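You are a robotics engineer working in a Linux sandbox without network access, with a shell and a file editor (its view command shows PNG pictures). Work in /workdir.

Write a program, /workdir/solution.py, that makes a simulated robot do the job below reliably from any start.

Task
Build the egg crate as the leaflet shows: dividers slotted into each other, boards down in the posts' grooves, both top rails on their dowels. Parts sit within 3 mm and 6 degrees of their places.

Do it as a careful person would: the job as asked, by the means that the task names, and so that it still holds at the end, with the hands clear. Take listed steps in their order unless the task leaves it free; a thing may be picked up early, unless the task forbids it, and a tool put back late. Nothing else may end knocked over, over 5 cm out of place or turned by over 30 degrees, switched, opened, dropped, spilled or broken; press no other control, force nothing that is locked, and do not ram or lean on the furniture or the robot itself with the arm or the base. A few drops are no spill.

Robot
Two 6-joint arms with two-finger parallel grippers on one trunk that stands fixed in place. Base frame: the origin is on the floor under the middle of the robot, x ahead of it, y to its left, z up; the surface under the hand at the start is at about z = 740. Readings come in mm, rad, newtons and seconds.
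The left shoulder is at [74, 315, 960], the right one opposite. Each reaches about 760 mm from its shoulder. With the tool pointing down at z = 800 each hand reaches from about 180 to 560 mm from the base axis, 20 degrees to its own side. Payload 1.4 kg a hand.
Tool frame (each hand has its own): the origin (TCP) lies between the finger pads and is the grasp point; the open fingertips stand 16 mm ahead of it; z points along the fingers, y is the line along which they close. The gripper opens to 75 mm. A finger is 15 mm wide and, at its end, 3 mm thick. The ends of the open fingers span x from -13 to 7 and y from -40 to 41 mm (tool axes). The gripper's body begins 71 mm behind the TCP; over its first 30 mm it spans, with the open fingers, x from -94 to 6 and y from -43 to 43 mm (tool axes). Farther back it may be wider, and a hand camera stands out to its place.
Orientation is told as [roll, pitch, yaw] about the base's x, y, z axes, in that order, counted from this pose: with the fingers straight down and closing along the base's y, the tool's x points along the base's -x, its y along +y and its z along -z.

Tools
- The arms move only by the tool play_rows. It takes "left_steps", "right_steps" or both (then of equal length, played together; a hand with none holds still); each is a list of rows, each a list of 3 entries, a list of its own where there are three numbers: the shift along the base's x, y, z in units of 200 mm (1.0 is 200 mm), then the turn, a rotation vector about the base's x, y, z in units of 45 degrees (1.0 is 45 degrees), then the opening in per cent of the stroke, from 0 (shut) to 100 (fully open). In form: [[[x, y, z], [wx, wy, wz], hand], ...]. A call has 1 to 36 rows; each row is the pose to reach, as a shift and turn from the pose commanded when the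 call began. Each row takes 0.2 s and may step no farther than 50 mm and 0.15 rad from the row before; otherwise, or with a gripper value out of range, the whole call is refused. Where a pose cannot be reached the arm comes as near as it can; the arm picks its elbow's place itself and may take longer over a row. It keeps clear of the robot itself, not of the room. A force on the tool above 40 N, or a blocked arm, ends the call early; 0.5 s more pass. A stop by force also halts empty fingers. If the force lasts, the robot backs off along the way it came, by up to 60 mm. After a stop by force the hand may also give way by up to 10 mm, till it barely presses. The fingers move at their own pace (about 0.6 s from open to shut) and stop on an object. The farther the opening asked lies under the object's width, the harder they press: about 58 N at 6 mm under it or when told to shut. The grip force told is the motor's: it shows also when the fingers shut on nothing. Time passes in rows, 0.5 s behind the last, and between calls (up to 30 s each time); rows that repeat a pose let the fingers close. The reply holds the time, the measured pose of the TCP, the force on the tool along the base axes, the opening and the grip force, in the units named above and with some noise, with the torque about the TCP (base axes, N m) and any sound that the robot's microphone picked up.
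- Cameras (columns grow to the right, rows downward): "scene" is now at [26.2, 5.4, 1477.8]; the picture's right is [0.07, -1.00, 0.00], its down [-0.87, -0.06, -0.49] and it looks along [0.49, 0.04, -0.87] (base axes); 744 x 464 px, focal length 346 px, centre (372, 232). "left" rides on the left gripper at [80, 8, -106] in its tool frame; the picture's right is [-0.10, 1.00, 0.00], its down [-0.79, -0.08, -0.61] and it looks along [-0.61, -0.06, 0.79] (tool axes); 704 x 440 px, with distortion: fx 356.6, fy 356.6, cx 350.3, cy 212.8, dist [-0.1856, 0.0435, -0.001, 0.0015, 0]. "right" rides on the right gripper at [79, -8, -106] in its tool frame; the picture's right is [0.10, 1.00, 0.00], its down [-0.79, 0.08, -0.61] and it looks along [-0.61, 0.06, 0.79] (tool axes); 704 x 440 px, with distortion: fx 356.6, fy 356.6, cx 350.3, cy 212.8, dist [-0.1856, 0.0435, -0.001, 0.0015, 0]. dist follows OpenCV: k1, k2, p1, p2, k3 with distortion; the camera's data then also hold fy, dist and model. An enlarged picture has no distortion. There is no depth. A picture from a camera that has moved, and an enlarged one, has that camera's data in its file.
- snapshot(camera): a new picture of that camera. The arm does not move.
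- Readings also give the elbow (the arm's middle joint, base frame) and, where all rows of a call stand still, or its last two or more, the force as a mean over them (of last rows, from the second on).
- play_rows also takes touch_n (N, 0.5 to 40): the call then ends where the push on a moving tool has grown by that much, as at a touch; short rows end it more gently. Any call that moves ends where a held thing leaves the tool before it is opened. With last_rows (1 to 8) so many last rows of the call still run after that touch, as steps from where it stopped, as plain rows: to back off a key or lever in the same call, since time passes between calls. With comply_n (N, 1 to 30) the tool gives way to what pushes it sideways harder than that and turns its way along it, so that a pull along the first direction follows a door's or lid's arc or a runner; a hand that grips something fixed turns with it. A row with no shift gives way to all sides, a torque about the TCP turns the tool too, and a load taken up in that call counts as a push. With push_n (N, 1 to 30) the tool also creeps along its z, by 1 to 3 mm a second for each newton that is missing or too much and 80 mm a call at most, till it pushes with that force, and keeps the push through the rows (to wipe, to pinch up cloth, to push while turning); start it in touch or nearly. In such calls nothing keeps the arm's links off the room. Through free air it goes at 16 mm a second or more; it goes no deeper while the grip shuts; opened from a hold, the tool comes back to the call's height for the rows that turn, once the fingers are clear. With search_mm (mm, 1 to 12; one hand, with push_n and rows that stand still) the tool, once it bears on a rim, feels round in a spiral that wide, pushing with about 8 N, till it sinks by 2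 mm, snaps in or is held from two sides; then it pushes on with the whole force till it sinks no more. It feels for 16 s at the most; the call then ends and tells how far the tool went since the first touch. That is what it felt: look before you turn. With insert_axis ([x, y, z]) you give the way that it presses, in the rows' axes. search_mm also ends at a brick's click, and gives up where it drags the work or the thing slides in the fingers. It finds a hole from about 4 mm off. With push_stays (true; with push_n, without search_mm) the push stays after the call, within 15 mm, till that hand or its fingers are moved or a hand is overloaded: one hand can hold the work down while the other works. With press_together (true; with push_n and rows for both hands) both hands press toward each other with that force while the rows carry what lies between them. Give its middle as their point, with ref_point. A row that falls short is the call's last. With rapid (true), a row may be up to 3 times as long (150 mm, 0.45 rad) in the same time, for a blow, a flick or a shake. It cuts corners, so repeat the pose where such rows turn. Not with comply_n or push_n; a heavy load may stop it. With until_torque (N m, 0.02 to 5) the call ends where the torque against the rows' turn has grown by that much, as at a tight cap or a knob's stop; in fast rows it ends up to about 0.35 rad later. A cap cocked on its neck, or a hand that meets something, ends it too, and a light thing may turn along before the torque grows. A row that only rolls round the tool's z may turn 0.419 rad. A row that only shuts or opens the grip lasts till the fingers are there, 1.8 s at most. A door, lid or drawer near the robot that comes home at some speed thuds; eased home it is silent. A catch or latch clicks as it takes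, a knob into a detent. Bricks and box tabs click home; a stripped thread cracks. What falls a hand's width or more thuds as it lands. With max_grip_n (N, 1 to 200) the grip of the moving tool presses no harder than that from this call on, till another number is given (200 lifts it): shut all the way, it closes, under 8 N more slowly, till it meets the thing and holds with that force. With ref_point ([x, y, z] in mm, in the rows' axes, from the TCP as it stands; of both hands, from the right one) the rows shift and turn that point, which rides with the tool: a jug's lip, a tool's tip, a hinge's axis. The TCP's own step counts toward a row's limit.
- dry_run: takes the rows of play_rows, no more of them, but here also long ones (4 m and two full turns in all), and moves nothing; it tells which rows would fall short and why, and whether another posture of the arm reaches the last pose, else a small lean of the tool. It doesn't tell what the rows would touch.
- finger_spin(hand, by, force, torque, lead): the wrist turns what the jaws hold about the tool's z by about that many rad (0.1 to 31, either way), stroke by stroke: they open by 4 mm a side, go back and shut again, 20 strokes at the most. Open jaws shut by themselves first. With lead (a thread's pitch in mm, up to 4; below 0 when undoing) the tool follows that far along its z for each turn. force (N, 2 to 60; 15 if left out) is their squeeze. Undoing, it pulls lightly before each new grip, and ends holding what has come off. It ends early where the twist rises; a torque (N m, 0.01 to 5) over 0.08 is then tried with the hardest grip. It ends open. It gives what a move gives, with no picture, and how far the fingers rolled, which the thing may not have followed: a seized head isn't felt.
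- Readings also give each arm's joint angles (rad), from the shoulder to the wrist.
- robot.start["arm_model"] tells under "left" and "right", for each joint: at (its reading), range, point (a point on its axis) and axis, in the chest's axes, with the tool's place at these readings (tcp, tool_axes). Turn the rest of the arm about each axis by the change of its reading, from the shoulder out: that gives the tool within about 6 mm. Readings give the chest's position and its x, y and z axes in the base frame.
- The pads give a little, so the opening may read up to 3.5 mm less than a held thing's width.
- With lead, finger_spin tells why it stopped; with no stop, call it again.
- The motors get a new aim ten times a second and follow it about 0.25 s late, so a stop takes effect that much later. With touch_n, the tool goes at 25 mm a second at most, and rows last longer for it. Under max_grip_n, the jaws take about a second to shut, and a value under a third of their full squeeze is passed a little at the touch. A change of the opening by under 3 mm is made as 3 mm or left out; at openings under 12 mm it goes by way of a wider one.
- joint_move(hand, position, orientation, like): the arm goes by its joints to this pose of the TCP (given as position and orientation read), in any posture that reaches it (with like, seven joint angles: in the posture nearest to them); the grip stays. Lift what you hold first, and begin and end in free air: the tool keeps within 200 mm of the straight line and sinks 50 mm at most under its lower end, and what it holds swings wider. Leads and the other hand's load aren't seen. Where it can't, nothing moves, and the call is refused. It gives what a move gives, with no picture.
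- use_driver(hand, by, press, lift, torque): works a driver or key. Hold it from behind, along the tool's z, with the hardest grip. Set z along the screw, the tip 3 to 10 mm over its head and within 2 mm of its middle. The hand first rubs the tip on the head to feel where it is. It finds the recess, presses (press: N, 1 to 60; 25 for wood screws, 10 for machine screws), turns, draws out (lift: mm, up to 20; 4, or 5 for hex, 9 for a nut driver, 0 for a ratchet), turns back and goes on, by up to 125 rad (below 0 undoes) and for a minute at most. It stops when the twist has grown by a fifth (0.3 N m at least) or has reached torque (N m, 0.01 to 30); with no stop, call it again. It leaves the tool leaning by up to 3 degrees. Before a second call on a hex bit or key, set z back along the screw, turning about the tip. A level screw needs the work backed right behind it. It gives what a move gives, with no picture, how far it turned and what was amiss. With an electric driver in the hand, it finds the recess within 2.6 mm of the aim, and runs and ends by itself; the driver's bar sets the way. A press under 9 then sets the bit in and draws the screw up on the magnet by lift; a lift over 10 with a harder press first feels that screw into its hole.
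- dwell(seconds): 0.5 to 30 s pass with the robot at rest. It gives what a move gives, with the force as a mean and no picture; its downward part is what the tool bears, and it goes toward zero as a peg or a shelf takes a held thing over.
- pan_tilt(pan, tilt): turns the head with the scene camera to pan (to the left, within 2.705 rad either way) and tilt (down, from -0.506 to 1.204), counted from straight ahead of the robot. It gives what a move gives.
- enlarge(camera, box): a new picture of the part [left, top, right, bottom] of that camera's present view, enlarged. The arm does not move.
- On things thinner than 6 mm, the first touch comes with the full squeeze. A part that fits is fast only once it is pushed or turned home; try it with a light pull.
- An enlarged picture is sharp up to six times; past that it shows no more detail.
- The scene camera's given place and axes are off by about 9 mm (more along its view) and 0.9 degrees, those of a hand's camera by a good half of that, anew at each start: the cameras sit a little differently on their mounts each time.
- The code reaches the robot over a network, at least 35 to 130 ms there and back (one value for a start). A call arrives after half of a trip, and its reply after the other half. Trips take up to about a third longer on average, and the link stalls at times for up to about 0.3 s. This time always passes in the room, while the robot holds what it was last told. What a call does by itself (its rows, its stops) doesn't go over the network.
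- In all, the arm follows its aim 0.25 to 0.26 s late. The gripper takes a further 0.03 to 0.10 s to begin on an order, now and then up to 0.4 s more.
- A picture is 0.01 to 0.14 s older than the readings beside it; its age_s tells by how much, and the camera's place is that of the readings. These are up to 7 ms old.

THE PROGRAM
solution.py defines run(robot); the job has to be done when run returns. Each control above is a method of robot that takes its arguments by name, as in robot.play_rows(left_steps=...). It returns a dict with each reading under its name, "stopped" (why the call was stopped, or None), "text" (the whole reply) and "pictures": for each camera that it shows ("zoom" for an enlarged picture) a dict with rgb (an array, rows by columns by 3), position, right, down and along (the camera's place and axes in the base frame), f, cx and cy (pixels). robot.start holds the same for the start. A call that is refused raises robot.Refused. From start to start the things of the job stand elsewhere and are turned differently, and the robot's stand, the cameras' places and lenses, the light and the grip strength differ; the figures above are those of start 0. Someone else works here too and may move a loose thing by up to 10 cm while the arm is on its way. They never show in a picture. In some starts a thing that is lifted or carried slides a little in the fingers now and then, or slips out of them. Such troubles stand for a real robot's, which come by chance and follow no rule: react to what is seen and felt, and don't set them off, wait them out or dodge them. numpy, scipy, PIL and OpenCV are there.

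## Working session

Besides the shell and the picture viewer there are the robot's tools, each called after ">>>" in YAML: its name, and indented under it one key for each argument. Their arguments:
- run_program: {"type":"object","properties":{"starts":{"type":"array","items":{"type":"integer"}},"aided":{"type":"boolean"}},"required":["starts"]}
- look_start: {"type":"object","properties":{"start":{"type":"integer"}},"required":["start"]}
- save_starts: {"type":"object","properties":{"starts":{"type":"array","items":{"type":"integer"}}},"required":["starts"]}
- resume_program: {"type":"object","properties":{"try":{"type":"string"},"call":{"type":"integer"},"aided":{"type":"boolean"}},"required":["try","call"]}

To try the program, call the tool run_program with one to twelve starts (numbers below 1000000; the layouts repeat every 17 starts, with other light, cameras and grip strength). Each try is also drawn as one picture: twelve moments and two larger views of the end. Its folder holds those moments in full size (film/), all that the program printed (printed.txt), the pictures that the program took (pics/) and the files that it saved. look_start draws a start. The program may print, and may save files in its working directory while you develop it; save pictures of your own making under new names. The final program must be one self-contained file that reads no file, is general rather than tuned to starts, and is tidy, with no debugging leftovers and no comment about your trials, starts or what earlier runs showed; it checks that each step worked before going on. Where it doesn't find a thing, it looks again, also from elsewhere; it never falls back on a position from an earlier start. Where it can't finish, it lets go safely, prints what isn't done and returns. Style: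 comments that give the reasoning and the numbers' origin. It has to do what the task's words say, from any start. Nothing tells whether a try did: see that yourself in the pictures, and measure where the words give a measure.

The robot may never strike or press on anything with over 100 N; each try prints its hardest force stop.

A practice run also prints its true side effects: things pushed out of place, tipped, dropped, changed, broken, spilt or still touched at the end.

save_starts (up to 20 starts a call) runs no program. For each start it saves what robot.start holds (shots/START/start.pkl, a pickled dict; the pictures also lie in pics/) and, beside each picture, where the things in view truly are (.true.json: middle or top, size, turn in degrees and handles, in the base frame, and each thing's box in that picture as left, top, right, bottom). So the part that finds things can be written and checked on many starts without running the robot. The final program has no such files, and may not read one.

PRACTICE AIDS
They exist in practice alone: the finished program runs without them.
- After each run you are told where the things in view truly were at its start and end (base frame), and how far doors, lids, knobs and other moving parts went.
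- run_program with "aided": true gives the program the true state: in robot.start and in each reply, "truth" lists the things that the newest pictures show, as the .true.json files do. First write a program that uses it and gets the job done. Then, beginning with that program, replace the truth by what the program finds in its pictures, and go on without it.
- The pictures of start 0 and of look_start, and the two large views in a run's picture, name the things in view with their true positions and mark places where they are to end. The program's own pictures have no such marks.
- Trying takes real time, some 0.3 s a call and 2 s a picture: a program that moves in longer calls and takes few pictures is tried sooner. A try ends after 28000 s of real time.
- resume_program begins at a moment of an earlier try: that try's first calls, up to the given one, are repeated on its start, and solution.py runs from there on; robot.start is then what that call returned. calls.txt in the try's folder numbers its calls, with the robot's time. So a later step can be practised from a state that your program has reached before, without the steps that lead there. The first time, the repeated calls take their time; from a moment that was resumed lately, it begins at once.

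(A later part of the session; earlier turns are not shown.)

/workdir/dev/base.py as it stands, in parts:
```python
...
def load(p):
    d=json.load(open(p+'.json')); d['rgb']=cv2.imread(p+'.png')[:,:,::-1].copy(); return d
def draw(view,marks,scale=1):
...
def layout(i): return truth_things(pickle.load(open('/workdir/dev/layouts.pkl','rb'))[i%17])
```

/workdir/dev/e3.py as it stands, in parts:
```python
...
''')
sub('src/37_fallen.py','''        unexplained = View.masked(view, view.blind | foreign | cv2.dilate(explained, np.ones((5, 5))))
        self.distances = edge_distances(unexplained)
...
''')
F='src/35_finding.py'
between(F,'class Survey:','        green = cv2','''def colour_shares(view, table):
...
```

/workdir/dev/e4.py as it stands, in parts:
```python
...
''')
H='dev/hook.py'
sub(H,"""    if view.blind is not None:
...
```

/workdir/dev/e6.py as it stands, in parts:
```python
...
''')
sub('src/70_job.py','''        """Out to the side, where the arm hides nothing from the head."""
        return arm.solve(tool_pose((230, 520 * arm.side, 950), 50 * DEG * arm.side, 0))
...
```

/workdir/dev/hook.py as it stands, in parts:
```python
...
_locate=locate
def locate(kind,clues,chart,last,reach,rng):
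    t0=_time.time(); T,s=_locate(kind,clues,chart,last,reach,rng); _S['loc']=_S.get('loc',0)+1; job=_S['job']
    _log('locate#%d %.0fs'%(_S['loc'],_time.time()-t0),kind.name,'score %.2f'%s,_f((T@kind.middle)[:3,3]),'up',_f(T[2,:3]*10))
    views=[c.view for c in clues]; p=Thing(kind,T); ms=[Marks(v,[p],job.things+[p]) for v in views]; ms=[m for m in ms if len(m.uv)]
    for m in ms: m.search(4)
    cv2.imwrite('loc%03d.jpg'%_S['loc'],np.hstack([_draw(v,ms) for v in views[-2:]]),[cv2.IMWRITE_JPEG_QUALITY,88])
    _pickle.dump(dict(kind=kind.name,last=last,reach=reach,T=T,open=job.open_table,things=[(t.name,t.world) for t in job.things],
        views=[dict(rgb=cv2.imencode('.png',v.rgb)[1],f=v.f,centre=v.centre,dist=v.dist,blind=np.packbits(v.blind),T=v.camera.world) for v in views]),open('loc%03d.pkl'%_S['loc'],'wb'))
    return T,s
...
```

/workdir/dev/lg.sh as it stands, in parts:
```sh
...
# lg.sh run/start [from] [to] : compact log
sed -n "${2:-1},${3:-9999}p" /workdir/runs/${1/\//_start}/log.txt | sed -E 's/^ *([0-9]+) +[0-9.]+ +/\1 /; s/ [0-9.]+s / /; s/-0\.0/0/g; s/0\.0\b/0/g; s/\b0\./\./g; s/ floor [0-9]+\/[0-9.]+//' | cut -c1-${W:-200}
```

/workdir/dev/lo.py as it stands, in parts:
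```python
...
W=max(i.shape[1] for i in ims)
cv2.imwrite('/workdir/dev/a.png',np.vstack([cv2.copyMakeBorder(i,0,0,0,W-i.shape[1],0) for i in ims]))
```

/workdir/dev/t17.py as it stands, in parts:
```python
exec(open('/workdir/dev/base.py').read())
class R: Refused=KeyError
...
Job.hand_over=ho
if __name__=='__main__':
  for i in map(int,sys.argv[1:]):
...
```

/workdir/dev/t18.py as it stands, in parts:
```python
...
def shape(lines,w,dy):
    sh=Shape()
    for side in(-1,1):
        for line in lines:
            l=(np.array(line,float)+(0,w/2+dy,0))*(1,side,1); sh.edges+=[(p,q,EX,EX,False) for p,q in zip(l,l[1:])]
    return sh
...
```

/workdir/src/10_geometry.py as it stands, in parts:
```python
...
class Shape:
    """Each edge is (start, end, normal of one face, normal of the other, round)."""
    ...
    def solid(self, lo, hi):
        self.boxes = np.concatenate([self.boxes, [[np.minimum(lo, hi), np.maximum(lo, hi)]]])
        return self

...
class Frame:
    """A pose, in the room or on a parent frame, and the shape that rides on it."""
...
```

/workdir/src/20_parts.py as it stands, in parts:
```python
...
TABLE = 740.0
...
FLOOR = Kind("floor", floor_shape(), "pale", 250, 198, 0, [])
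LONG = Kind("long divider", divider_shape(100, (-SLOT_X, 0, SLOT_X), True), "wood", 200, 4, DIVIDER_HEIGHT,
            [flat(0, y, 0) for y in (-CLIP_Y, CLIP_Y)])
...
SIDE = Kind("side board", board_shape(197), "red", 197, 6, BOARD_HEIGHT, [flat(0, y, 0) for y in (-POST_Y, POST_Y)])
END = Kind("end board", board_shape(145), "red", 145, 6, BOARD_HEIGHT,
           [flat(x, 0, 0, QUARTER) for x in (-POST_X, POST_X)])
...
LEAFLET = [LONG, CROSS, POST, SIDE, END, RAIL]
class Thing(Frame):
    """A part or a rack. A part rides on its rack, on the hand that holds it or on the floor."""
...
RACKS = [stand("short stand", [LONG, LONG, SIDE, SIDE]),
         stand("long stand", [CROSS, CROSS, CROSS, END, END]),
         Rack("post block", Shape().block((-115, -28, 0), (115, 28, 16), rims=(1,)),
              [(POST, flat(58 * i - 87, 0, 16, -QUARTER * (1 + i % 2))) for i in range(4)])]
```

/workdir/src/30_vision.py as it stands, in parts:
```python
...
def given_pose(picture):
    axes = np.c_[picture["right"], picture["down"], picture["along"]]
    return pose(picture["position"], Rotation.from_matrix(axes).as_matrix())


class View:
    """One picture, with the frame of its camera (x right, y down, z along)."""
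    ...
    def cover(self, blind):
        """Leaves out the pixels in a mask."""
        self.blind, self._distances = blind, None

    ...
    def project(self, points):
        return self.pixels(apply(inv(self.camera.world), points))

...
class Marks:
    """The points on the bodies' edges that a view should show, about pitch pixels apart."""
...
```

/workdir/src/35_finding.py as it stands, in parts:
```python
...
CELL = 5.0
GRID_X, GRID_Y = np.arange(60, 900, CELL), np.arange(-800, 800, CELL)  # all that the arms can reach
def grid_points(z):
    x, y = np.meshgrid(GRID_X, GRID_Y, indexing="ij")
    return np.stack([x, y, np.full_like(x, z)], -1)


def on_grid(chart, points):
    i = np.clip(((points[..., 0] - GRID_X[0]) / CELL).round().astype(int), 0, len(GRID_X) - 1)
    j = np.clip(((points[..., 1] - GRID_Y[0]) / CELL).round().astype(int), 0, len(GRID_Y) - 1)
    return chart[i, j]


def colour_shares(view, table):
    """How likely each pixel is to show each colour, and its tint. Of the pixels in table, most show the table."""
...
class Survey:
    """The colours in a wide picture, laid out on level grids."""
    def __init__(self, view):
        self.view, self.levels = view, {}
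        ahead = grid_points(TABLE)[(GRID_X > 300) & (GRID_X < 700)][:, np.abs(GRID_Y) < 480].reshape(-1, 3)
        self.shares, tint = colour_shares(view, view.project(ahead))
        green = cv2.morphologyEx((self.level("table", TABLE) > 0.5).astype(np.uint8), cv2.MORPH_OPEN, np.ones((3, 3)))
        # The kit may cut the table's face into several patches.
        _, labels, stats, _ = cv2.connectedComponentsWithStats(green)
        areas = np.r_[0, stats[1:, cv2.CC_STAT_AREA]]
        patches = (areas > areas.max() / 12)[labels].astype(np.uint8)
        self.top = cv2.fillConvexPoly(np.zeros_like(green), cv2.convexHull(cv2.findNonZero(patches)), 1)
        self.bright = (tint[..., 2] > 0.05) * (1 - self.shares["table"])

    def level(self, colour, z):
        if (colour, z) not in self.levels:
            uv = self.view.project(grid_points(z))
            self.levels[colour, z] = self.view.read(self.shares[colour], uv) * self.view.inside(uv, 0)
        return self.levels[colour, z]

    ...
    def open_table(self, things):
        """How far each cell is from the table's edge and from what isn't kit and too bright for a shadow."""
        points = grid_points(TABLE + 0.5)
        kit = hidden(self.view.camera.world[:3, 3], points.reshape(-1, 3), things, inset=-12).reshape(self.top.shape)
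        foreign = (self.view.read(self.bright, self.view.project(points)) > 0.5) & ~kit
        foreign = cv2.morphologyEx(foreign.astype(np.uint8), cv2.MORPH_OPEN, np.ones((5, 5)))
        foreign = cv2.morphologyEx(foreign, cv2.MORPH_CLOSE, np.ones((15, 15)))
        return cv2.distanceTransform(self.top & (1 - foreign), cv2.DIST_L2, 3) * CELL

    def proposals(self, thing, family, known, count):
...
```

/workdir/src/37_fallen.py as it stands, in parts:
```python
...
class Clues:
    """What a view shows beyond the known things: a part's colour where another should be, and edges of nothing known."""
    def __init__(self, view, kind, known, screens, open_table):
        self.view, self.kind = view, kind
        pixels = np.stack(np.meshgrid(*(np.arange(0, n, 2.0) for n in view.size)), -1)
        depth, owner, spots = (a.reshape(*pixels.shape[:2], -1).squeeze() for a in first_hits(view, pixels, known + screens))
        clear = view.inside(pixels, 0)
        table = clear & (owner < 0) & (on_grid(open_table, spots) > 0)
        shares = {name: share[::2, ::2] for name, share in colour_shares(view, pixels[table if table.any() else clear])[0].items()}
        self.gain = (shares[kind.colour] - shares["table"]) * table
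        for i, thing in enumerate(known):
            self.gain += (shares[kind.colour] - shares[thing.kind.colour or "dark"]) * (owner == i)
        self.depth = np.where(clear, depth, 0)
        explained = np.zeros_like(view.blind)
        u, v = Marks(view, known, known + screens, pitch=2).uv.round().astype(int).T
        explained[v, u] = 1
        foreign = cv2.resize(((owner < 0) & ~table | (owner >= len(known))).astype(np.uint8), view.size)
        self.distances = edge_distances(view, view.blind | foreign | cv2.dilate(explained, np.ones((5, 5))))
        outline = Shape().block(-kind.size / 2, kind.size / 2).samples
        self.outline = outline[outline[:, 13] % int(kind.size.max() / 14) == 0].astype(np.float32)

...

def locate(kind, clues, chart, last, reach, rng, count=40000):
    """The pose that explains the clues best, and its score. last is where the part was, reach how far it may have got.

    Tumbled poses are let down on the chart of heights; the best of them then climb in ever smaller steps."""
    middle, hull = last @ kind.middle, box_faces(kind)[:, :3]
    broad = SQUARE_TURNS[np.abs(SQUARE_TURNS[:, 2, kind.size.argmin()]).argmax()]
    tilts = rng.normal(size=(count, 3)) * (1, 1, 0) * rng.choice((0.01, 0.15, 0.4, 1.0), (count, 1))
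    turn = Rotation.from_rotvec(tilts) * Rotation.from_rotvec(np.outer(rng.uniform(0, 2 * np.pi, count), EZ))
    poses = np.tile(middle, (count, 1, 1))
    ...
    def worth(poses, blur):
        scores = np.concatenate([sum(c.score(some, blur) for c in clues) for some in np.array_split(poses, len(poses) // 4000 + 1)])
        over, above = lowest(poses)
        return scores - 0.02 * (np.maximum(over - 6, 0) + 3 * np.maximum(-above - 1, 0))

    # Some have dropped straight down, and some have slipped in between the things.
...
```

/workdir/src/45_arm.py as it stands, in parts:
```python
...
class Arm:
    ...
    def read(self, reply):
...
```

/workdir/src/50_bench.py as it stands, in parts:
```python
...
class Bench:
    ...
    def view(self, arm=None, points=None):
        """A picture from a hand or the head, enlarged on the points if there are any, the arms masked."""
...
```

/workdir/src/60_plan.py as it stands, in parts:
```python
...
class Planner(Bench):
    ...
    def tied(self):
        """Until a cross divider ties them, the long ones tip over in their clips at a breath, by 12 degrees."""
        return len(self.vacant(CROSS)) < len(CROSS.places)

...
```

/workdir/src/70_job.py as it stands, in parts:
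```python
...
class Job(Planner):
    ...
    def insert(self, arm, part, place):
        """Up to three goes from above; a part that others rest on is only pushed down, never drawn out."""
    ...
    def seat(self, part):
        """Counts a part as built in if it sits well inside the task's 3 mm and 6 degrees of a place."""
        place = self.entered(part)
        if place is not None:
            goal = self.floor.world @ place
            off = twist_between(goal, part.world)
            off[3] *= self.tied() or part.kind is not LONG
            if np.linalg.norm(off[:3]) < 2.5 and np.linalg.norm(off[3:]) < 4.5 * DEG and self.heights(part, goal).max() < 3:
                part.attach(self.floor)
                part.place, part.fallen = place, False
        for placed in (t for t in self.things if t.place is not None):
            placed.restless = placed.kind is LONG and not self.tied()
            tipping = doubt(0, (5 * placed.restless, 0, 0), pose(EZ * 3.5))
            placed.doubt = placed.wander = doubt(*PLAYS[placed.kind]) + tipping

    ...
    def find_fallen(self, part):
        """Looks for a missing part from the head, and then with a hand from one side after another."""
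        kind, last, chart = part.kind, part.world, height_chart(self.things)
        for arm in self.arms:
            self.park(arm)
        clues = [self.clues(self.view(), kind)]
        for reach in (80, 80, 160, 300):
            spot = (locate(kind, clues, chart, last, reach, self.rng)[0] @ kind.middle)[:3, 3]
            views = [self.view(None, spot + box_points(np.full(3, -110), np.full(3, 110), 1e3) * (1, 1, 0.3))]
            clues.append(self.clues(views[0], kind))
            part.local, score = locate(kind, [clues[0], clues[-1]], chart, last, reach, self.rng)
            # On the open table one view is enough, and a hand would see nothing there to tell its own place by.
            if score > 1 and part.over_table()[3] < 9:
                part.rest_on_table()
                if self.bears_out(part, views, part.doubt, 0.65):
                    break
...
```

```bash
cd /workdir; cat dev/base.py; ls runs/026_start42/pics | head -6; ls runs/026_start42/pics | wc -l; ls runs/026_start42 | grep -v look | head -40; cat runs/026_start42/pics/$(ls runs/026_start42/pics | grep json | head -1); du -sh runs; df -h /workdir | tail -1
```

```text
import json,pickle,time,glob,sys
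for f in sorted(glob.glob('/workdir/src/*.py')): exec(compile(open(f).read(),f,'exec'))
np.set_printoptions(precision=2,suppress=True,linewidth=170)
def load(p):
    d=json.load(open(p+'.json')); d['rgb']=cv2.imread(p+'.png')[:,:,::-1].copy(); return d
def draw(view,marks,scale=1):
    im=cv2.resize(view.rgb[:,:,::-1],None,fx=scale,fy=scale,interpolation=cv2.INTER_LINEAR).copy()
    if view.blind is not None:
        b=cv2.resize(view.blind,im.shape[1::-1],interpolation=cv2.INTER_NEAREST)>0; im[b]=im[b]*.7+(70,0,0)
    m=[m for m in marks if m.view is view]
    if m:
        m=m[0]
        w=m.residuals(1.)[1] if hasattr(m,'sure') else np.ones(len(m.uv))
        for p,ww in zip(m.uv,w):
            cv2.circle(im,tuple((((p+.5)*scale-.5)*8).round().astype(int)),6,(0,255,0) if ww>.15 else (255,0,255),-1,cv2.LINE_AA,3)
    return im
KINDS={'egg crate floor':(FLOOR,758),'corner post':(POST,756),'long divider':(LONG,748),'long side board':(SIDE,748),'end board':(END,748),'top rail':(RAIL,740),'cross divider':(CROSS,748)}
def truth_things(t):
    T=[Thing(KINDS[x['name']][0],flat(*x['centre'][:2],KINDS[x['name']][1],x['yaw']*DEG)) for x in t if x['name'] in KINDS]
    for r in RACKS:
        ps=[p for p in T if p.kind in [k for k,_ in r.stock]]
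        if len(ps)!=len(r.stock): continue
        c=np.mean([p.world[:2,3] for p in ps],0)
        yaw=yaw_of(ps[0].world) if r.name!='post block' else yaw_of(max(ps,key=lambda p:p.world[1,3]).world)+QUARTER
        rk=Thing(r,flat(*c,740,yaw)); T.append(rk)
        for p in ps: p.attach(rk)
    return T
def layout(i): return truth_things(pickle.load(open('/workdir/dev/layouts.pkl','rb'))[i%17])
000_left.json
000_left.png
000_right.json
000_right.png
000_scene.json
000_scene.png
688
calls.txt
film
film.png
loc001.jpg
loc001.pkl
loc002.jpg
loc002.pkl
loc003.jpg
loc003.pkl
loc004.jpg
loc004.pkl
loc005.jpg
loc005.pkl
loc006.jpg
loc006.pkl
loc007.jpg
loc007.pkl
loc008.jpg
loc008.pkl
loc009.jpg
loc009.pkl
loc010.jpg
loc010.pkl
loc011.jpg
loc011.pkl
loc012.jpg
loc012.pkl
loc013.jpg
loc013.pkl
loc014.jpg
loc014.pkl
loc015.jpg
loc015.pkl
loc016.jpg
loc016.pkl
loc017.jpg
loc017.pkl
loc018.jpg
loc018.pkl
loc019.jpg
{"position": [149.2, 504.2, 1121.1], "right": [0.0854, 0.9961, 0.0243], "down": [0.7738, -0.0817, 0.6281], "along": [0.6277, -0.0348, -0.7777], "f": 356.6, "cx": 350.3, "cy": 212.8, "fy": 356.6, "dist": [-0.1856, 0.0435, -0.001, 0.0015, 0], "model": "radial", "age_s": 0.032}20G	runs
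/dev/vda        252G   21G   61G  26% /
```

```bash
cd /workdir; export OMP_NUM_THREADS=1; cat > dev/t28.py <<'E'
exec(open('/workdir/dev/base.py').read())
import os,re
seen={}
for d in sorted(glob.glob('runs/02[2-6]_start*')): seen[int(d.split('start')[1])]=d
tiles=[]
for i,d in sorted(seen.items()):
    if i<34: continue
    p=load(sorted(glob.glob(d+'/pics/*_scene.png'))[1][:-4]); v=View(p,Frame(given_pose(p))); s=Survey(v); th=layout(i)
    ahead = grid_points(TABLE)[(GRID_X > 300) & (GRID_X < 700)][:, np.abs(GRID_Y) < 480].reshape(-1, 3)
    sh,tint=colour_shares(v,v.project(ahead))
    uv=v.project(grid_points(TABLE)).astype(np.float32)
    im=cv2.remap(v.rgb[:,:,::-1].copy(),uv[...,0],uv[...,1],cv2.INTER_LINEAR)
    out=im.copy()
    for thr,col in((0.05,(0,0,255)),(float(sys.argv[1]),(255,255,0))):
        s.bright=(tint[...,2]>thr)*(1-sh['table']); o=s.open_table(th)
        cs,_=cv2.findContours((o>0).astype(np.uint8),cv2.RETR_LIST,cv2.CHAIN_APPROX_NONE); cv2.drawContours(out,cs,-1,col,1)
    out=np.ascontiguousarray(out[::-1,::-1]); cv2.putText(out,str(i),(2,14),0,.5,(255,255,255)); tiles.append(out)
while len(tiles)%4: tiles.append(tiles[0]*0)
cv2.imwrite('dev/a.png',np.vstack([np.hstack(tiles[k:k+4]) for k in range(0,len(tiles),4)]))
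E
python3 dev/t28.py -0.45
```

```text
(no output)
```

View /workdir/dev/a.png

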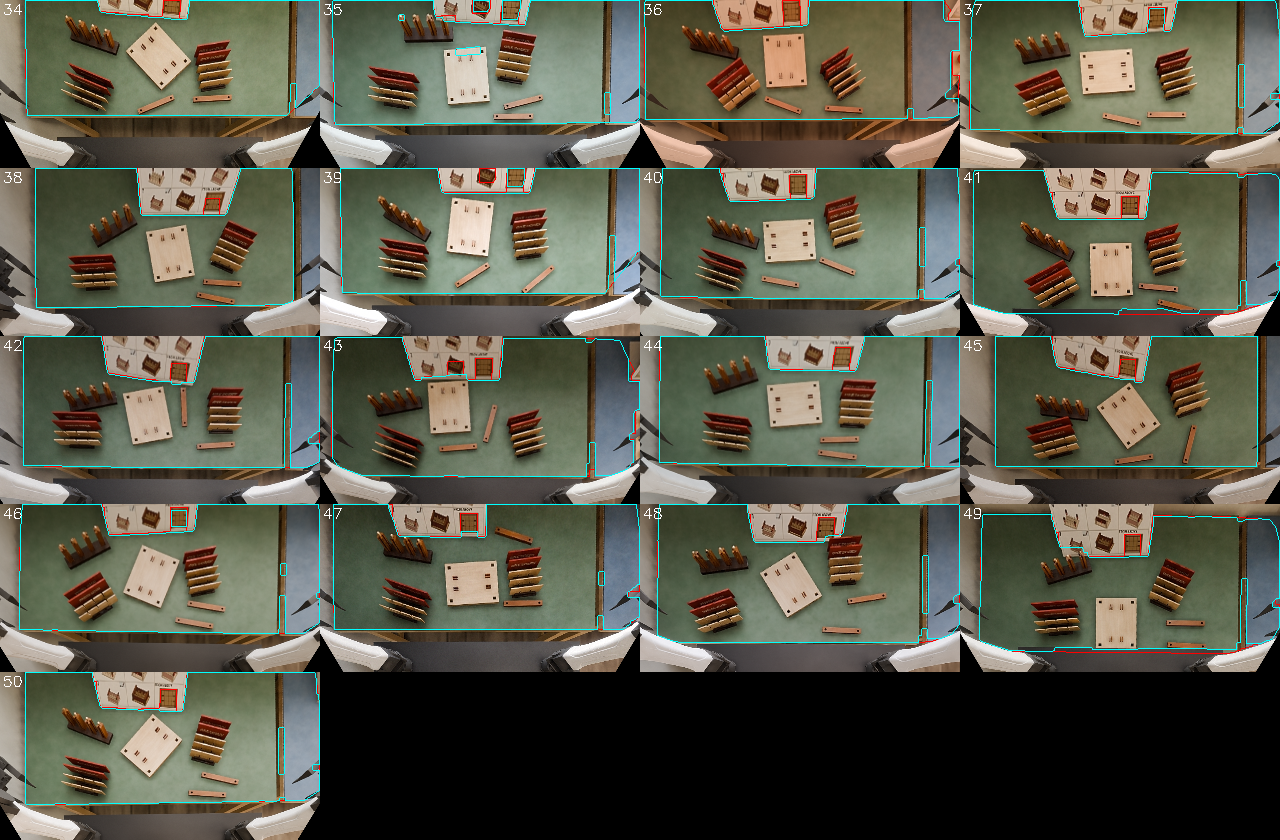

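```bash
cd /workdir; for s in 42 44 46 47 48; do echo "== $s"; grep -E "INDUCED|locate#|found |RAISED|END" runs/026_start$s/log.txt | sed -E 's/^ *([0-9]+) +[0-9.]+ +/\1 /' | cut -c1-130 | awk '!s[substr($0,index($0," "))]++' | head -24; done
```

```text
== 42
60 look RAISED Changed the floor is not where it was
353 INDUCED DROP cross divider [468.3 -245.2 853.1]
356 insert RAISED Halt a part has slipped out of the fingers
370 locate#1 3s cross divider score 0.98 [637.3 -98.2 802.8] up [6.7 4.5 5.9]
371 locate#2 5s cross divider score 1.73 [643.8 -116.2 794.4] up [5.2 -5.6 -6.4]
374 locate#3 5s cross divider score 1.15 [649.9 -112.8 788.2] up [4.7 6.0 6.4]
374 found cross divider [649.6 -112.7 788.6] up [-4.7 5.9 -6.5] on None
388 look RAISED Changed the cross divider is not where it was
402 locate#4 3s cross divider score 1.04 [636.3 -91.3 806.1] up [7.0 3.2 -6.4]
403 locate#5 5s cross divider score 1.79 [637.8 -91.9 804.9] up [7.0 3.1 -6.4]
406 locate#6 6s cross divider score 1.19 [658.6 -80.3 807.4] up [-7.0 0.4 -7.2]
407 locate#7 8s cross divider score 1.81 [641.4 -91.6 801.6] up [-6.8 3.2 -6.6]
408 locate#8 5s cross divider score 1.74 [634.5 -90.5 809.5] up [7.0 2.7 -6.6]
411 locate#9 13s cross divider score 2.29 [662.8 -103.7 774.6] up [-2.9 7.0 -6.5]
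411 found cross divider [662.6 -102.7 775.1] up [-2.4 7.0 -6.8] on None
451 locate#10 4s cross divider score 1.05 [647.4 -92.5 803.1] up [-7.0 3.2 6.3]
452 locate#11 5s cross divider score 1.80 [644.5 -91.0 809.0] up [-7.0 3.0 6.5]
455 locate#12 6s cross divider score 0.97 [635.5 -126.4 788.8] up [-6.2 7.6 -2.0]
456 locate#13 8s cross divider score 1.71 [650.0 -94.8 802.2] up [-6.9 3.3 -6.5]
457 locate#14 5s cross divider score 1.77 [646.8 -91.5 806.2] up [7.0 3.0 -6.5]
460 locate#15 10s cross divider score 1.71 [655.5 -115.6 788.1] up [-5.0 -5.5 -6.7]
461 locate#16 13s cross divider score 2.61 [650.0 -94.4 802.2] up [-6.9 3.1 -6.5]
462 locate#17 5s cross divider score 1.82 [649.1 -91.6 803.5] up [7.0 -3.1 6.5]
465 locate#18 16s cross divider score 2.53 [649.2 -94.5 803.3] up [-6.9 3.2 -6.5]
== 44
39 look RAISED Changed the top rail is not where it was
50 locate#1 2s top rail score 1.89 [372.4 -122.5 749.8] up [-0.3 0.2 -10.0]
51 locate#2 7s top rail score 3.82 [371.5 -123.6 747.9] up [-0.0 -0.4 10.0]
51 found top rail [371.8 -123.3 747.0] up [0.0 0.0 10.0] on None
203 INDUCED DROP long divider [408.6 11.2 856.5]
206 insert RAISED Halt a part has slipped out of the fingers
220 locate#3 3s long divider score 0.74 [231.3 86.1 797.2] up [-3.4 -2.8 9.0]
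221 locate#4 5s long divider score 1.12 [218.0 57.5 838.1] up [-9.5 2.8 1.6]
224 locate#5 5s long divider score 0.76 [628.8 -58.3 802.1] up [5.8 8.1 0.6]
224 found long divider [629.0 -59.4 802.6] up [5.7 8.2 0.6] on None
267 look RAISED Changed the long divider is not where it was
282 locate#6 3s long divider score 1.10 [972.1 -353.7 844.6] up [9.9 0.7 1.2]
283 locate#7 5s long divider score 1.20 [893.8 -309.5 843.8] up [9.4 -1.3 3.2]
287 locate#8 6s long divider score 0.95 [605.3 -6.0 789.6] up [4.2 8.9 1.4]
290 locate#9 8s long divider score 1.13 [903.0 -311.7 844.7] up [-9.9 -1.3 -0.8]
291 locate#10 6s long divider score 2.02 [947.0 -346.7 846.1] up [-9.9 0.2 -1.3]
295 locate#11 10s long divider score 0.86 [610.1 -87.8 787.4] up [4.4 8.9 1.0]
297 locate#12 12s long divider score 1.98 [1124.3 -377.9 775.9] up [-1.0 -1.3 9.9]
298 locate#13 5s long divider score 1.45 [1001.6 283.2 770.7] up [0.9 6.2 7.8]
302 locate#14 15s long divider score 1.74 [959.2 -329.6 789.0] up [-2.3 1.4 -9.6]
302 found long divider [959.2 -329.6 789.0] up [-2.2 1.3 -9.7] on None
337 grip RAISED Halt the fingers did not get round the long divider
362 advance RAISED Halt no long divider is in reach
378 locate#15 3s long divider score 1.18 [1045.0 -375.6 823.0] up [8.0 -5.8 -1.3]
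== 46
863 INDUCED DROP side board [448.1 351.5 811.6]
866 insert RAISED Halt a part has slipped out of the fingers
880 locate#1 3s side board score 1.22 [480.7 393.0 747.7] up [0.2 10.0 -0.6]
881 locate#2 7s side board score 2.49 [486.3 395.1 743.9] up [0.1 10.0 -0.1]
881 found side board [486.8 395.6 743.0] up [0.0 10.0 0.0] on None
1177 INDUCED DROP end board [443.0 -29.1 863.1]
1194 locate#3 4s end board score 0.91 [463.9 -28.1 868.4] up [-8.3 5.3 -1.6]
1195 locate#4 6s end board score 1.67 [464.5 -26.9 866.3] up [-8.3 5.3 -1.6]
1198 locate#5 7s end board score 0.96 [532.2 -26.6 762.8] up [-1.0 9.2 -3.7]
1198 found end board [530.9 -28.3 763.2] up [-0.9 -9.2 3.7] on None
1212 look RAISED Changed the post is not where it was
1225 locate#6 2s post score 1.37 [793.1 -101.6 754.8] up [9.9 0.8 -1.2]
1226 locate#7 4s post score 2.51 [771.8 -87.9 763.8] up [-7.0 5.7 -4.2]
1229 locate#8 6s post score 2.52 [790.2 -120.5 776.4] up [-1.4 -6.3 7.7]
1230 locate#9 6s post score 3.35 [795.7 -120.9 771.2] up [5.8 -3.2 -7.5]
1231 locate#10 5s post score 2.20 [798.6 -88.9 756.2] up [10.0 -0.2 -0.4]
1234 locate#11 10s post score 4.43 [793.8 -125.0 776.5] up [1.6 6.9 -7.1]
1234 found post [793.5 -125.2 776.6] up [-6.9 -1.7 7.0] on None
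1243 advance RAISED Halt no post is in reach
1264 look RAISED Changed the end board is not where it was
1278 locate#12 3s end board score 0.83 [535.9 -30.5 753.2] up [0.0 -9.2 3.9]
1279 locate#13 6s end board score 1.89 [534.0 -31.4 756.3] up [0.0 -9.3 3.7]
1279 found end board [533.6 -30.2 743.0] up [0.0 -10.0 0.0] on None
1279 clear_away RAISED Halt there is no room to lay the end board aside
== 47
43 INDUCED DROP top rail [410.5 -373.4 837.8]
46 put_down RAISED Halt a part has slipped out of the fingers
58 locate#1 2s top rail score 1.87 [408.7 -374.7 748.4] up [0.1 -2.2 9.8]
59 locate#2 4s top rail score 3.63 [410.9 -374.5 746.4] up [0.0 -0.2 10.0]
59 found top rail [410.3 -374.0 747.0] up [0.0 0.0 10.0] on None
400 INDUCED DROP cross divider [439.4 2.2 840.8]
404 insert RAISED Halt induced drop did not fall
828 insert RAISED Halt the long divider does not go in
840 look RAISED Changed the cross divider is not where it was
845 locate#3 3s cross divider score 1.05 [691.5 44.9 807.5] up [7.0 2.7 6.7]
846 locate#4 5s cross divider score 1.64 [711.3 40.0 809.4] up [-9.0 4.3 -0.1]
849 locate#5 6s cross divider score 1.22 [714.1 54.0 807.2] up [6.7 2.7 -6.9]
850 locate#6 8s cross divider score 2.11 [720.2 53.4 802.3] up [6.4 2.6 -7.2]
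851 locate#7 6s cross divider score 1.77 [745.9 41.1 778.3] up [-4.3 9.0 -0.2]
854 locate#8 11s cross divider score 2.72 [730.6 46.3 764.7] up [0.2 7.3 -6.8]
855 locate#9 12s cross divider score 3.38 [730.6 46.2 764.7] up [-0.2 7.5 6.6]
856 locate#10 5s cross divider score 1.89 [689.1 44.9 810.1] up [-6.9 2.7 -6.7]
859 locate#11 16s cross divider score 4.36 [728.0 46.5 767.6] up [0.2 7.2 -6.9]
860 locate#12 20s cross divider score 4.97 [727.9 46.4 767.7] up [0.1 7.2 -6.9]
861 locate#13 5s cross divider score 1.93 [722.8 49.0 799.8] up [6.2 3.0 -7.2]
864 locate#14 20s cross divider score 5.89 [728.3 46.4 767.2] up [0.2 7.3 -6.8]
865 find_fallen RAISED Halt the cross divider could not be found
876 locate#15 4s cross divider score 1.08 [241.1 -114.3 798.1] up [5.0 -2.8 -8.2]
877 locate#16 5s cross divider score 1.54 [248.0 -93.7 772.2] up [1.1 2.9 -9.5]
== 48
452 INDUCED DROP post [594.4 355.3 878.6]
455 insert RAISED Halt a part has slipped out of the fingers
468 locate#1 2s post score 1.17 [605.9 353.9 771.6] up [6.2 7.7 1.4]
469 locate#2 5s post score 2.17 [585.4 332.9 792.3] up [2.1 -0.4 9.8]
472 locate#3 5s post score 2.69 [583.6 331.9 793.5] up [-2.0 0.4 9.8]
472 found post [583.7 332.0 793.4] up [-0.6 -2.1 9.8] on post block
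474 locate#4 2s post score 0.98 [630.4 374.8 774.5] up [6.8 1.9 -7.1]
475 locate#5 4s post score 1.61 [627.4 381.3 773.7] up [1.4 4.5 8.8]
478 locate#6 5s post score 1.50 [600.9 362.0 800.5] up [-4.7 -0.0 8.8]
478 found post [599.3 361.0 802.2] up [0.1 -4.7 8.8] on post block
610 look RAISED Changed the post is not where it was
622 locate#7 2s post score 1.10 [637.5 347.2 774.2] up [-0.9 6.6 7.5]
623 locate#8 6s post score 2.29 [652.8 345.7 757.5] up [9.8 0.0 -2.1]
626 locate#9 6s post score 2.04 [657.5 344.3 751.8] up [10.0 0.1 0.1]
626 found post [657.3 343.9 752.0] up [0.0 10.0 0.0] on None
635 advance RAISED Halt no post is in reach
895 END real 1878 s
```

```bash
cd /workdir; export OMP_NUM_THREADS=1; cat > dev/t29.py <<'E'
exec(open('/workdir/dev/base.py').read())
KN={k.name:k for k in LEAFLET+RACKS+[FLOOR]}
def case(run,n):
    d=pickle.load(open('/workdir/runs/%s/loc%03d.pkl'%(run.replace('/','_start'),n),'rb'))
    things=[Thing(KN[a],T) for a,T in d['things']]; views=[]
    for v in d['views']:
        rgb=cv2.imdecode(v['rgb'],1)
        w=View(dict(rgb=rgb,f=v['f'][0],fy=v['f'][1],cx=v['centre'][0],cy=v['centre'][1]),Frame(v['T'])); w.f,w.centre,w.dist=v['f'],v['centre'],v['dist']
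        w.cover(np.unpackbits(v['blind'])[:rgb.shape[0]*rgb.shape[1]].reshape(rgb.shape[:2])); views.append(w)
    return d,KN[d['kind']],things,views
trunk=Frame(np.eye(4), Shape().solid((-300, -520, 800), (175, 520, 865)))
if __name__=='__main__':
  rows=[]
  for a in sys.argv[1:]:
    run,n=a.split(':'); d,kind,things,views=case(run,int(n)); row=[]
    for v in views[-2:]:
        c=Clues(v,kind,things,[trunk],d['open']); p=Thing(kind,d['T']); m=Marks(v,[p],things+[p])
        im=cv2.resize(draw(v,[m]),(420,262)); g=cv2.resize(np.clip(128+127*c.gain,0,255).astype(np.uint8),(420,262))
        row+=[im,cv2.cvtColor(g,cv2.COLOR_GRAY2BGR)]
    while len(row)<4: row.append(row[0]*0)
    rows.append(np.hstack(row))
  cv2.imwrite('/workdir/dev/a.png',np.vstack(rows))
E
grep -n "class View" -A32 src/30_vision.py | head -50; python3 dev/t29.py 026/42:2 026/44:4 026/44:5 026/47:4
```

```text
9:class View:
10-    """One picture, with the frame of its camera (x right, y down, z along)."""
11-
12-    def __init__(self, picture, camera):
13-        self.camera = camera
14-        self.rgb = np.asarray(picture["rgb"])
15-        self.size = np.array(self.rgb.shape[1::-1])
16-        self.f = np.array([picture["f"], picture.get("fy", picture["f"])], float)
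17-        # The given centre counts from the picture's corner, an index from the first pixel's middle.
18-        self.centre = np.array([picture["cx"], picture["cy"]], float) - 0.5
19-        self.dist = np.asarray(picture.get("dist", np.zeros(5)), float)
20-        # The root evens out the contrast of edges in shade and in full light.
21-        self.tone = cv2.GaussianBlur(np.sqrt(self.rgb.astype(np.float32) + 8) * 16, (0, 0), 0.7)
22-        self.cover(np.zeros(self.rgb.shape[:2], np.uint8))
23-
24-    def cover(self, blind):
25-        """Leaves out the pixels in a mask."""
26-        self.blind, self._distances = blind, None
27-
28-    @property
29-    def distances(self):
30-        if self._distances is None:
31-            self._distances = edge_distances(self, self.blind)
32-        return self._distances
33-
34-    def pixels(self, local):
35-        """Pixels of points in the camera's axes."""
36-        x, y = np.moveaxis(local[..., :2] / np.maximum(local[..., 2:], 1.0), -1, 0)
37-        if self.dist.any():
38-            k1, k2, p1, p2, k3 = self.dist
39-            r2 = x * x + y * y
40-            gain = 1 + r2 * (k1 + r2 * (k2 + r2 * k3))
41-            gain = np.where(r2 < 3, gain, 1.0)  # the lens formula only holds inside the picture
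```

View /workdir/dev/a.png

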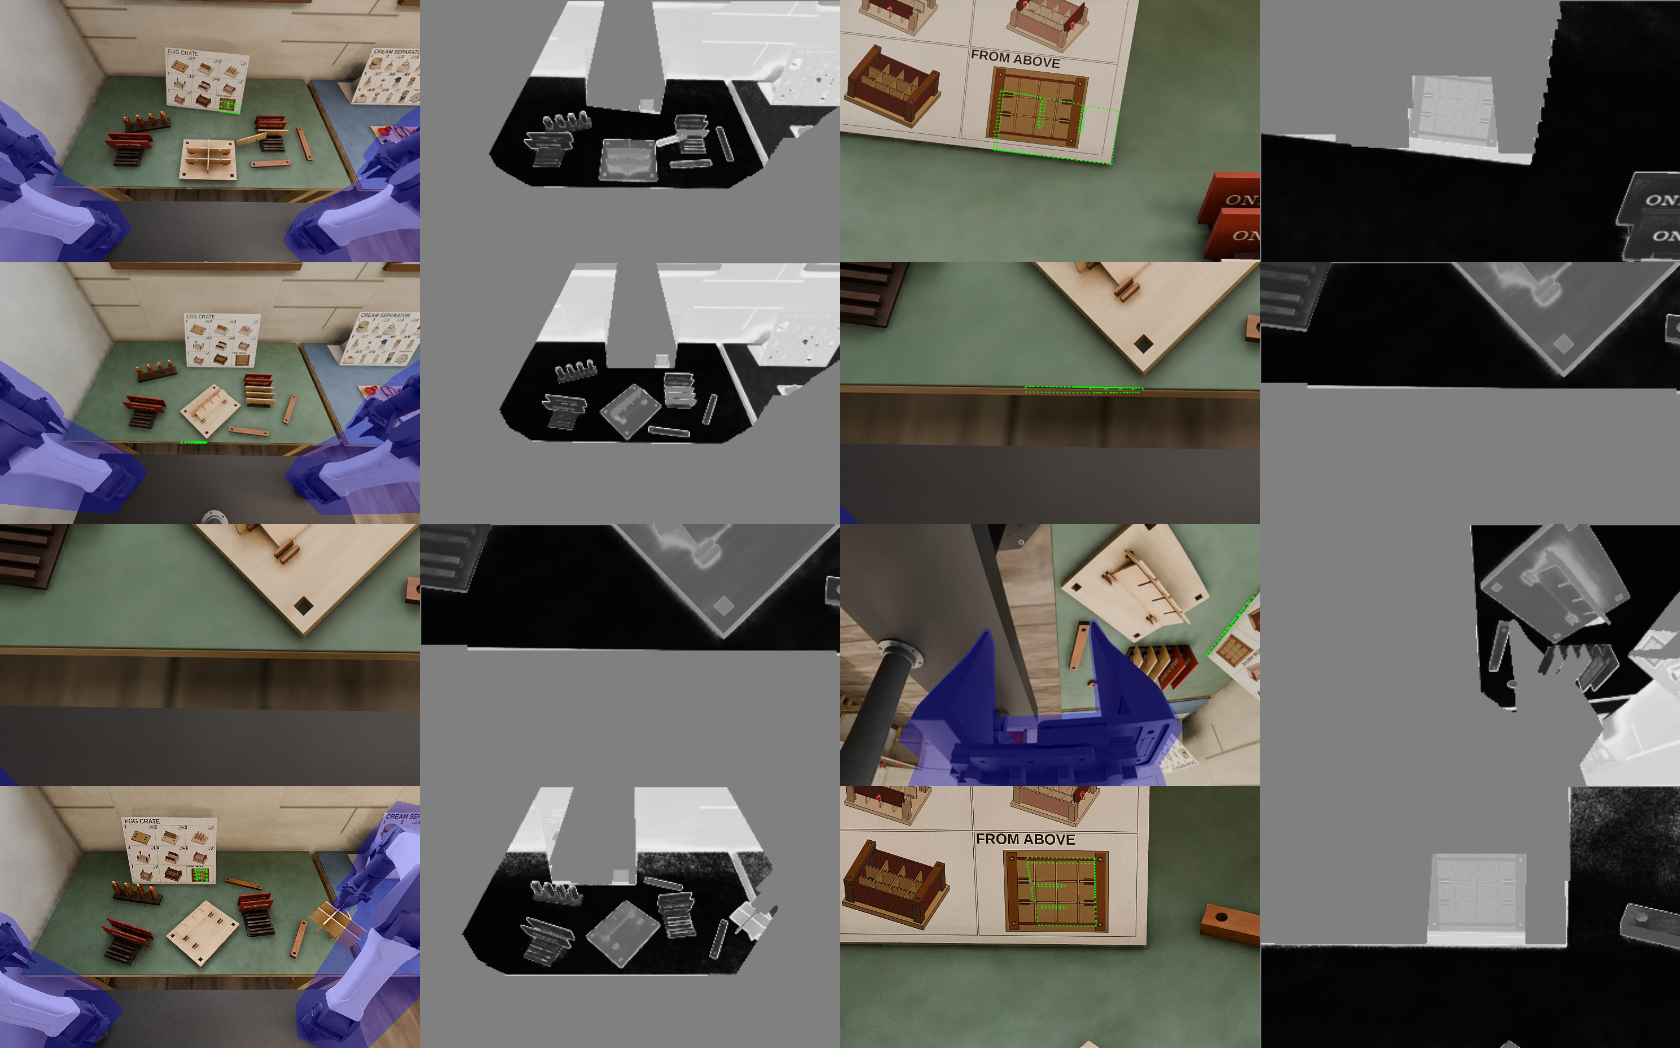

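```bash
cd /workdir; export OMP_NUM_THREADS=1; cp -r src dev/bak/src_026; cat > /tmp/e.py <<'E'
import sys; sys.path.insert(0,'/workdir/dev'); from ed import *
sub('src/35_finding.py',
'''        green = cv2.morphologyEx((self.level("table", TABLE) > 0.5).astype(np.uint8), cv2.MORPH_OPEN, np.ones((3, 3)))
''','''        # The next table is nearer to this one's green than to any other colour, but bluer by about 0.45.
        blue = view.read(tint[..., 1], view.project(grid_points(TABLE))) > 0.25
        green = ((self.level("table", TABLE) > 0.5) & ~blue).astype(np.uint8)
        green = cv2.morphologyEx(green, cv2.MORPH_OPEN, np.ones((3, 3)))
''',
'(tint[..., 2] > 0.05)','(tint[..., 2] > -0.45)',
'''        foreign = cv2.morphologyEx(foreign, cv2.MORPH_CLOSE, np.ones((15, 15)))
        return cv2.distanceTransform(self.top & (1 - foreign), cv2.DIST_L2, 3) * CELL
''','''        # The drawings on the leaflet are dark, and up to 100 mm wide.
        foreign = cv2.morphologyEx(foreign, cv2.MORPH_CLOSE, np.ones((21, 21)))
        return cv2.distanceTransform(np.pad((self.top & (1 - foreign))[1:-1, 1:-1], 1), cv2.DIST_L2, 3) * CELL
''')
sub('src/37_fallen.py',
'(on_grid(open_table, spots) > 0)','(on_grid(open_table, spots) > 10)',
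'def locate(kind, clues, chart, last, reach, rng, count=40000):','def locate(kind, clues, chart, open_table, last, reach, rng, count=40000):',
'''        return scores - 0.02 * (np.maximum(over - 6, 0) + 3 * np.maximum(-above - 1, 0))
''','''        away = np.linalg.norm((poses - middle)[:, :2, 3], axis=1)
        unlikely = (on_grid(open_table, poses[:, :3, 3]) < 10) + 0.1 * np.log1p((away / reach) ** 2)
        return scores - unlikely - 0.02 * (np.maximum(over - 6, 0) + 3 * np.maximum(-above - 1, 0))
''')
s=open('/workdir/src/70_job.py').read()
s=s.replace(', chart, last, reach, self.rng)',', chart, self.open_table, last, reach, self.rng)')
open('/workdir/src/70_job.py','w').write(s)
sub('src/70_job.py',
'''            off[3] *= self.tied() or part.kind is not LONG
''','''            off[3] *= self.tied() or part.kind is not LONG
            # A board's ends are hidden in the grooves, which leave it half a millimetre. Outside one it is 15 mm off.
            off[[0, 1, 3]] *= part.kind not in (SIDE, END)
''')
sub('dev/hook.py','def locate(kind,clues,chart,last,reach,rng):','def locate(kind,clues,chart,op,last,reach,rng):','_locate(kind,clues,chart,last,reach,rng)','_locate(kind,clues,chart,op,last,reach,rng)')
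E
python3 /tmp/e.py
cat > dev/t28.py <<'E'
exec(open('/workdir/dev/base.py').read())
seen={}
for d in sorted(glob.glob('runs/02[0-6]_start*')): seen[int(d.split('start')[1])]=d
tiles=[]
for i,d in sorted(seen.items()):
    p=load(sorted(glob.glob(d+'/pics/*_scene.png'))[1][:-4]); v=View(p,Frame(given_pose(p))); s=Survey(v); th=layout(i)
    uv=v.project(grid_points(TABLE)).astype(np.float32)
    out=cv2.remap(v.rgb[:,:,::-1].copy(),uv[...,0],uv[...,1],cv2.INTER_LINEAR)
    o=s.open_table(th)
    cs,_=cv2.findContours((o>0).astype(np.uint8),cv2.RETR_LIST,cv2.CHAIN_APPROX_NONE); cv2.drawContours(out,cs,-1,(255,255,0),1)
    out=np.ascontiguousarray(out[::-1,::-1]); cv2.putText(out,str(i),(2,14),0,.5,(255,255,255)); tiles.append(out)
while len(tiles)%5: tiles.append(tiles[0]*0)
cv2.imwrite('dev/a.png',np.vstack([np.hstack(tiles[k:k+5]) for k in range(0,len(tiles),5)]))
E
python3 dev/t28.py; grep -l "slipped out" runs/02[0-5]*/printed.txt runs/01*/printed.txt
```

```text
runs/021_start13/printed.txt
runs/021_start15/printed.txt
runs/021_start17/printed.txt
runs/021_start20/printed.txt
runs/021_start21/printed.txt
runs/021_start26/printed.txt
runs/021_start7/printed.txt
runs/021_start8/printed.txt
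runs/022_start23/printed.txt
runs/024_start45/printed.txtTraceback (most recent call last):
  File "/workdir/dev/t28.py", line 6, in <module>
    p=load(sorted(glob.glob(d+'/pics/*_scene.png'))[1][:-4]); v=View(p,Frame(given_pose(p))); s=Survey(v); th=layout(i)
           ~~~~~~~~~~~~~~~~~~~~~~~~~~~~~~~~~~~~~~~~^^^
IndexError: list index out of range
```

View /workdir/dev/a.png

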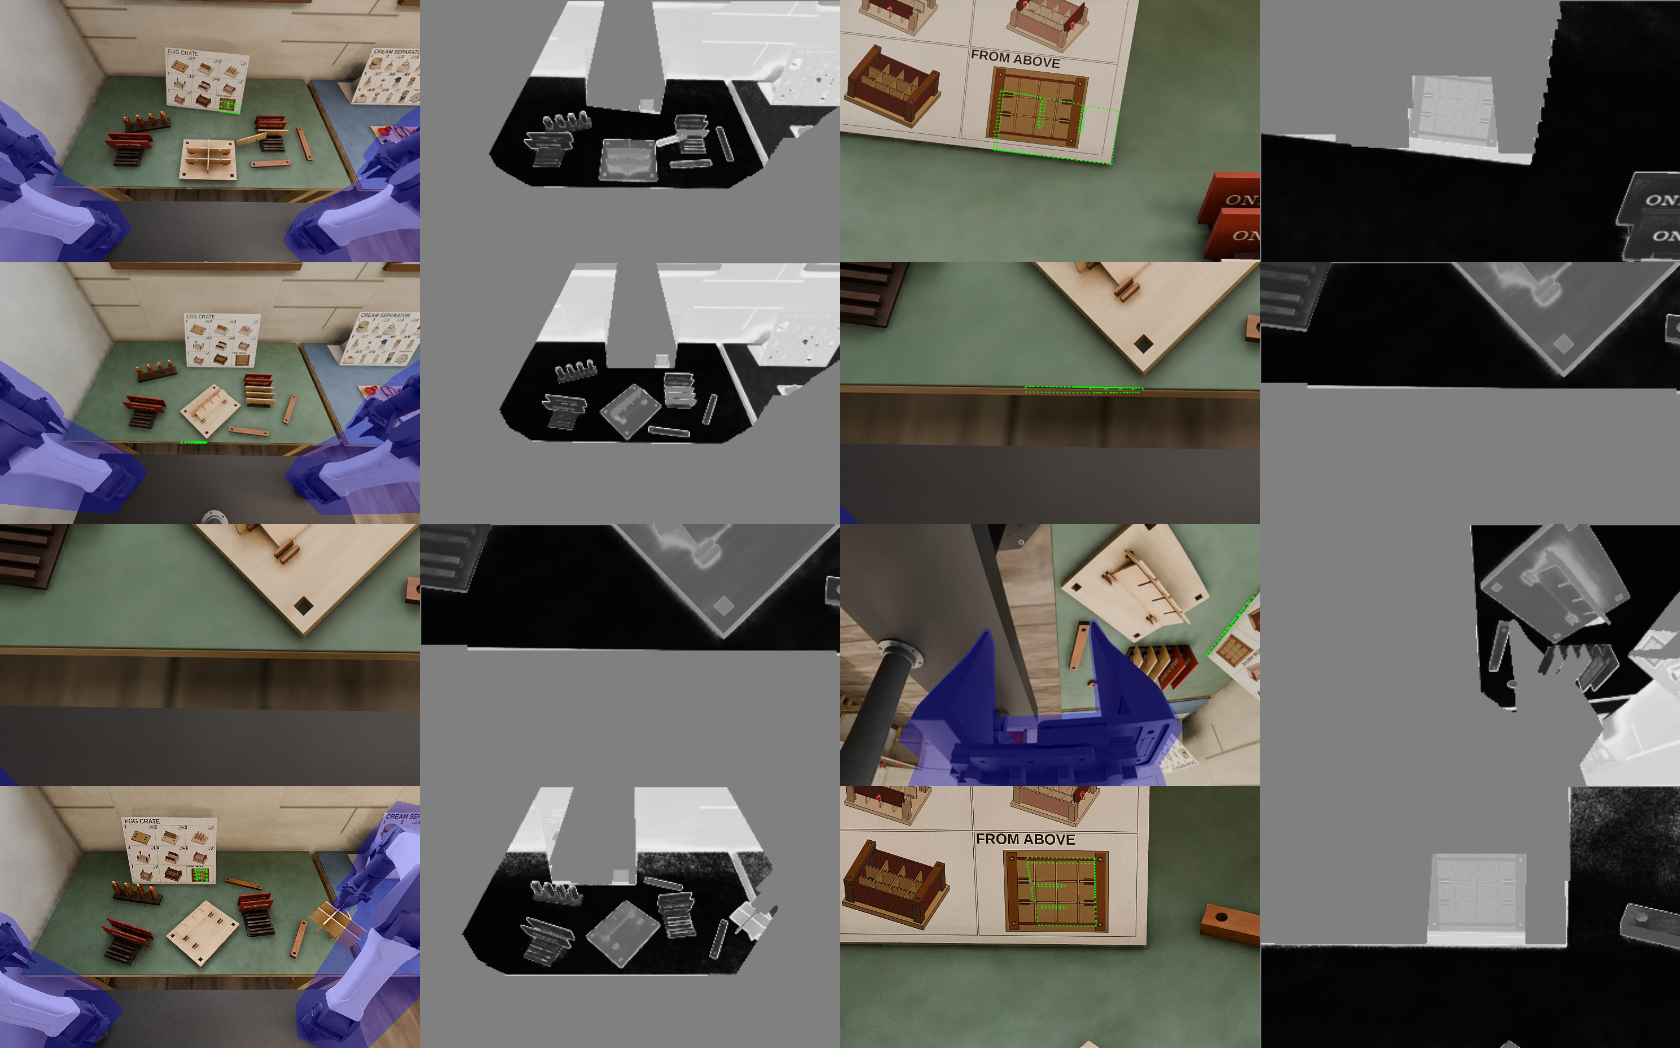

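```bash
cd /workdir; export OMP_NUM_THREADS=1; sed -i "s|^for d in sorted(glob.glob('runs/02\[0-6\]_start\*')): seen\[int(d.split('start')\[1\])\]=d|for d in sorted(glob.glob('runs/02[0-6]_start*')):\n    if len(glob.glob(d+'/pics/*_scene.png'))>1: seen[int(d.split('start')[1])]=d|" dev/t28.py; python3 dev/t28.py; for d in 022_start23 024_start45; do grep -n -B6 -A8 "slipped" runs/$d/log.txt | cut -c1-170 | head -30; done
```

```text
677-left_ft_force: [-0.4, -1.2, -2.7]
678-left_wrist_torque: [0.05, -0.05, -0.02]
679-left_gripper_width: 0.0
680-left_finger_force: 44.4
681-left_joint angles: [-0.527, 0.817, 0.0, 0.998, 1.19, 1.422, -0.794]
682-left_elbow: [244
683:1483 1662.5   insert RAISED Halt a part has slipped out of the fingers
684-1483 1662.5  recover 
685-1484 1664.1   lose top rail
686-1485 1664.9   let_go left
687-1487 1667.2   park left
688-1489 1673.2   park right
689-1490 1678.5   take_stock 
690-1492 1678.5    look#260 0.2s 2344/0.91 floor 2170/0.92[0.0 0.0 0.0] @[365.9 1.8 90.2] z948.9
691-1493 1678.5    look#261 0.5s 833/0.60 short 833/0.60[-0.2 -0.3 -0.1] @[350.7 379.4 -107.7] z948.9
683-1306 1350.4    gripped 22.9 w24 d10 cost 0.5 q [-26.1 56.4 -15.7 21.1 -14.6 30.1]
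684-1310 1354.2        seek moved top rail [0.4 -0.1 1.1 0.1 -0.9 -0.1]
685-1310 1354.2     look#241 0.3s 104/0.89 49/0.59 top r 104/0.89[-1.3 0.0 1.7 0.1 -0.2 -0.5]
686-1310 1354.2   watch left
687-1310 1354.2   insert top rail [105.0 0.0]
688-1311 1356.8    STOPPED play_rows right joints allow a turn about the tool's z of: [1.571, -2.618] stopped in row 6 (right hand): the held thing left the tool; the com
689:1311 1356.8   insert RAISED Halt a part has slipped out of the fingers
690-1311 1356.8  recover 
691-1312 1358.4   lose top rail
692-1313 1359.1   let_go right
693-1315 1361.4   park left
694-1316 1366.6   park right
695-1318 1371.4   take_stock 
696-1320 1371.4    look#242 0.1s 2262/0.92 floor 2140/0.92[0.0 0.0 -0.0] @[364.3 -8.7 88.3] z948.5
697-1321 1371.4    look#243 0.3s 866/0.62 short 797/0.59[-0.0 -0.2 -0.3] @[360.3 304.9 -74.9] z948.5
```

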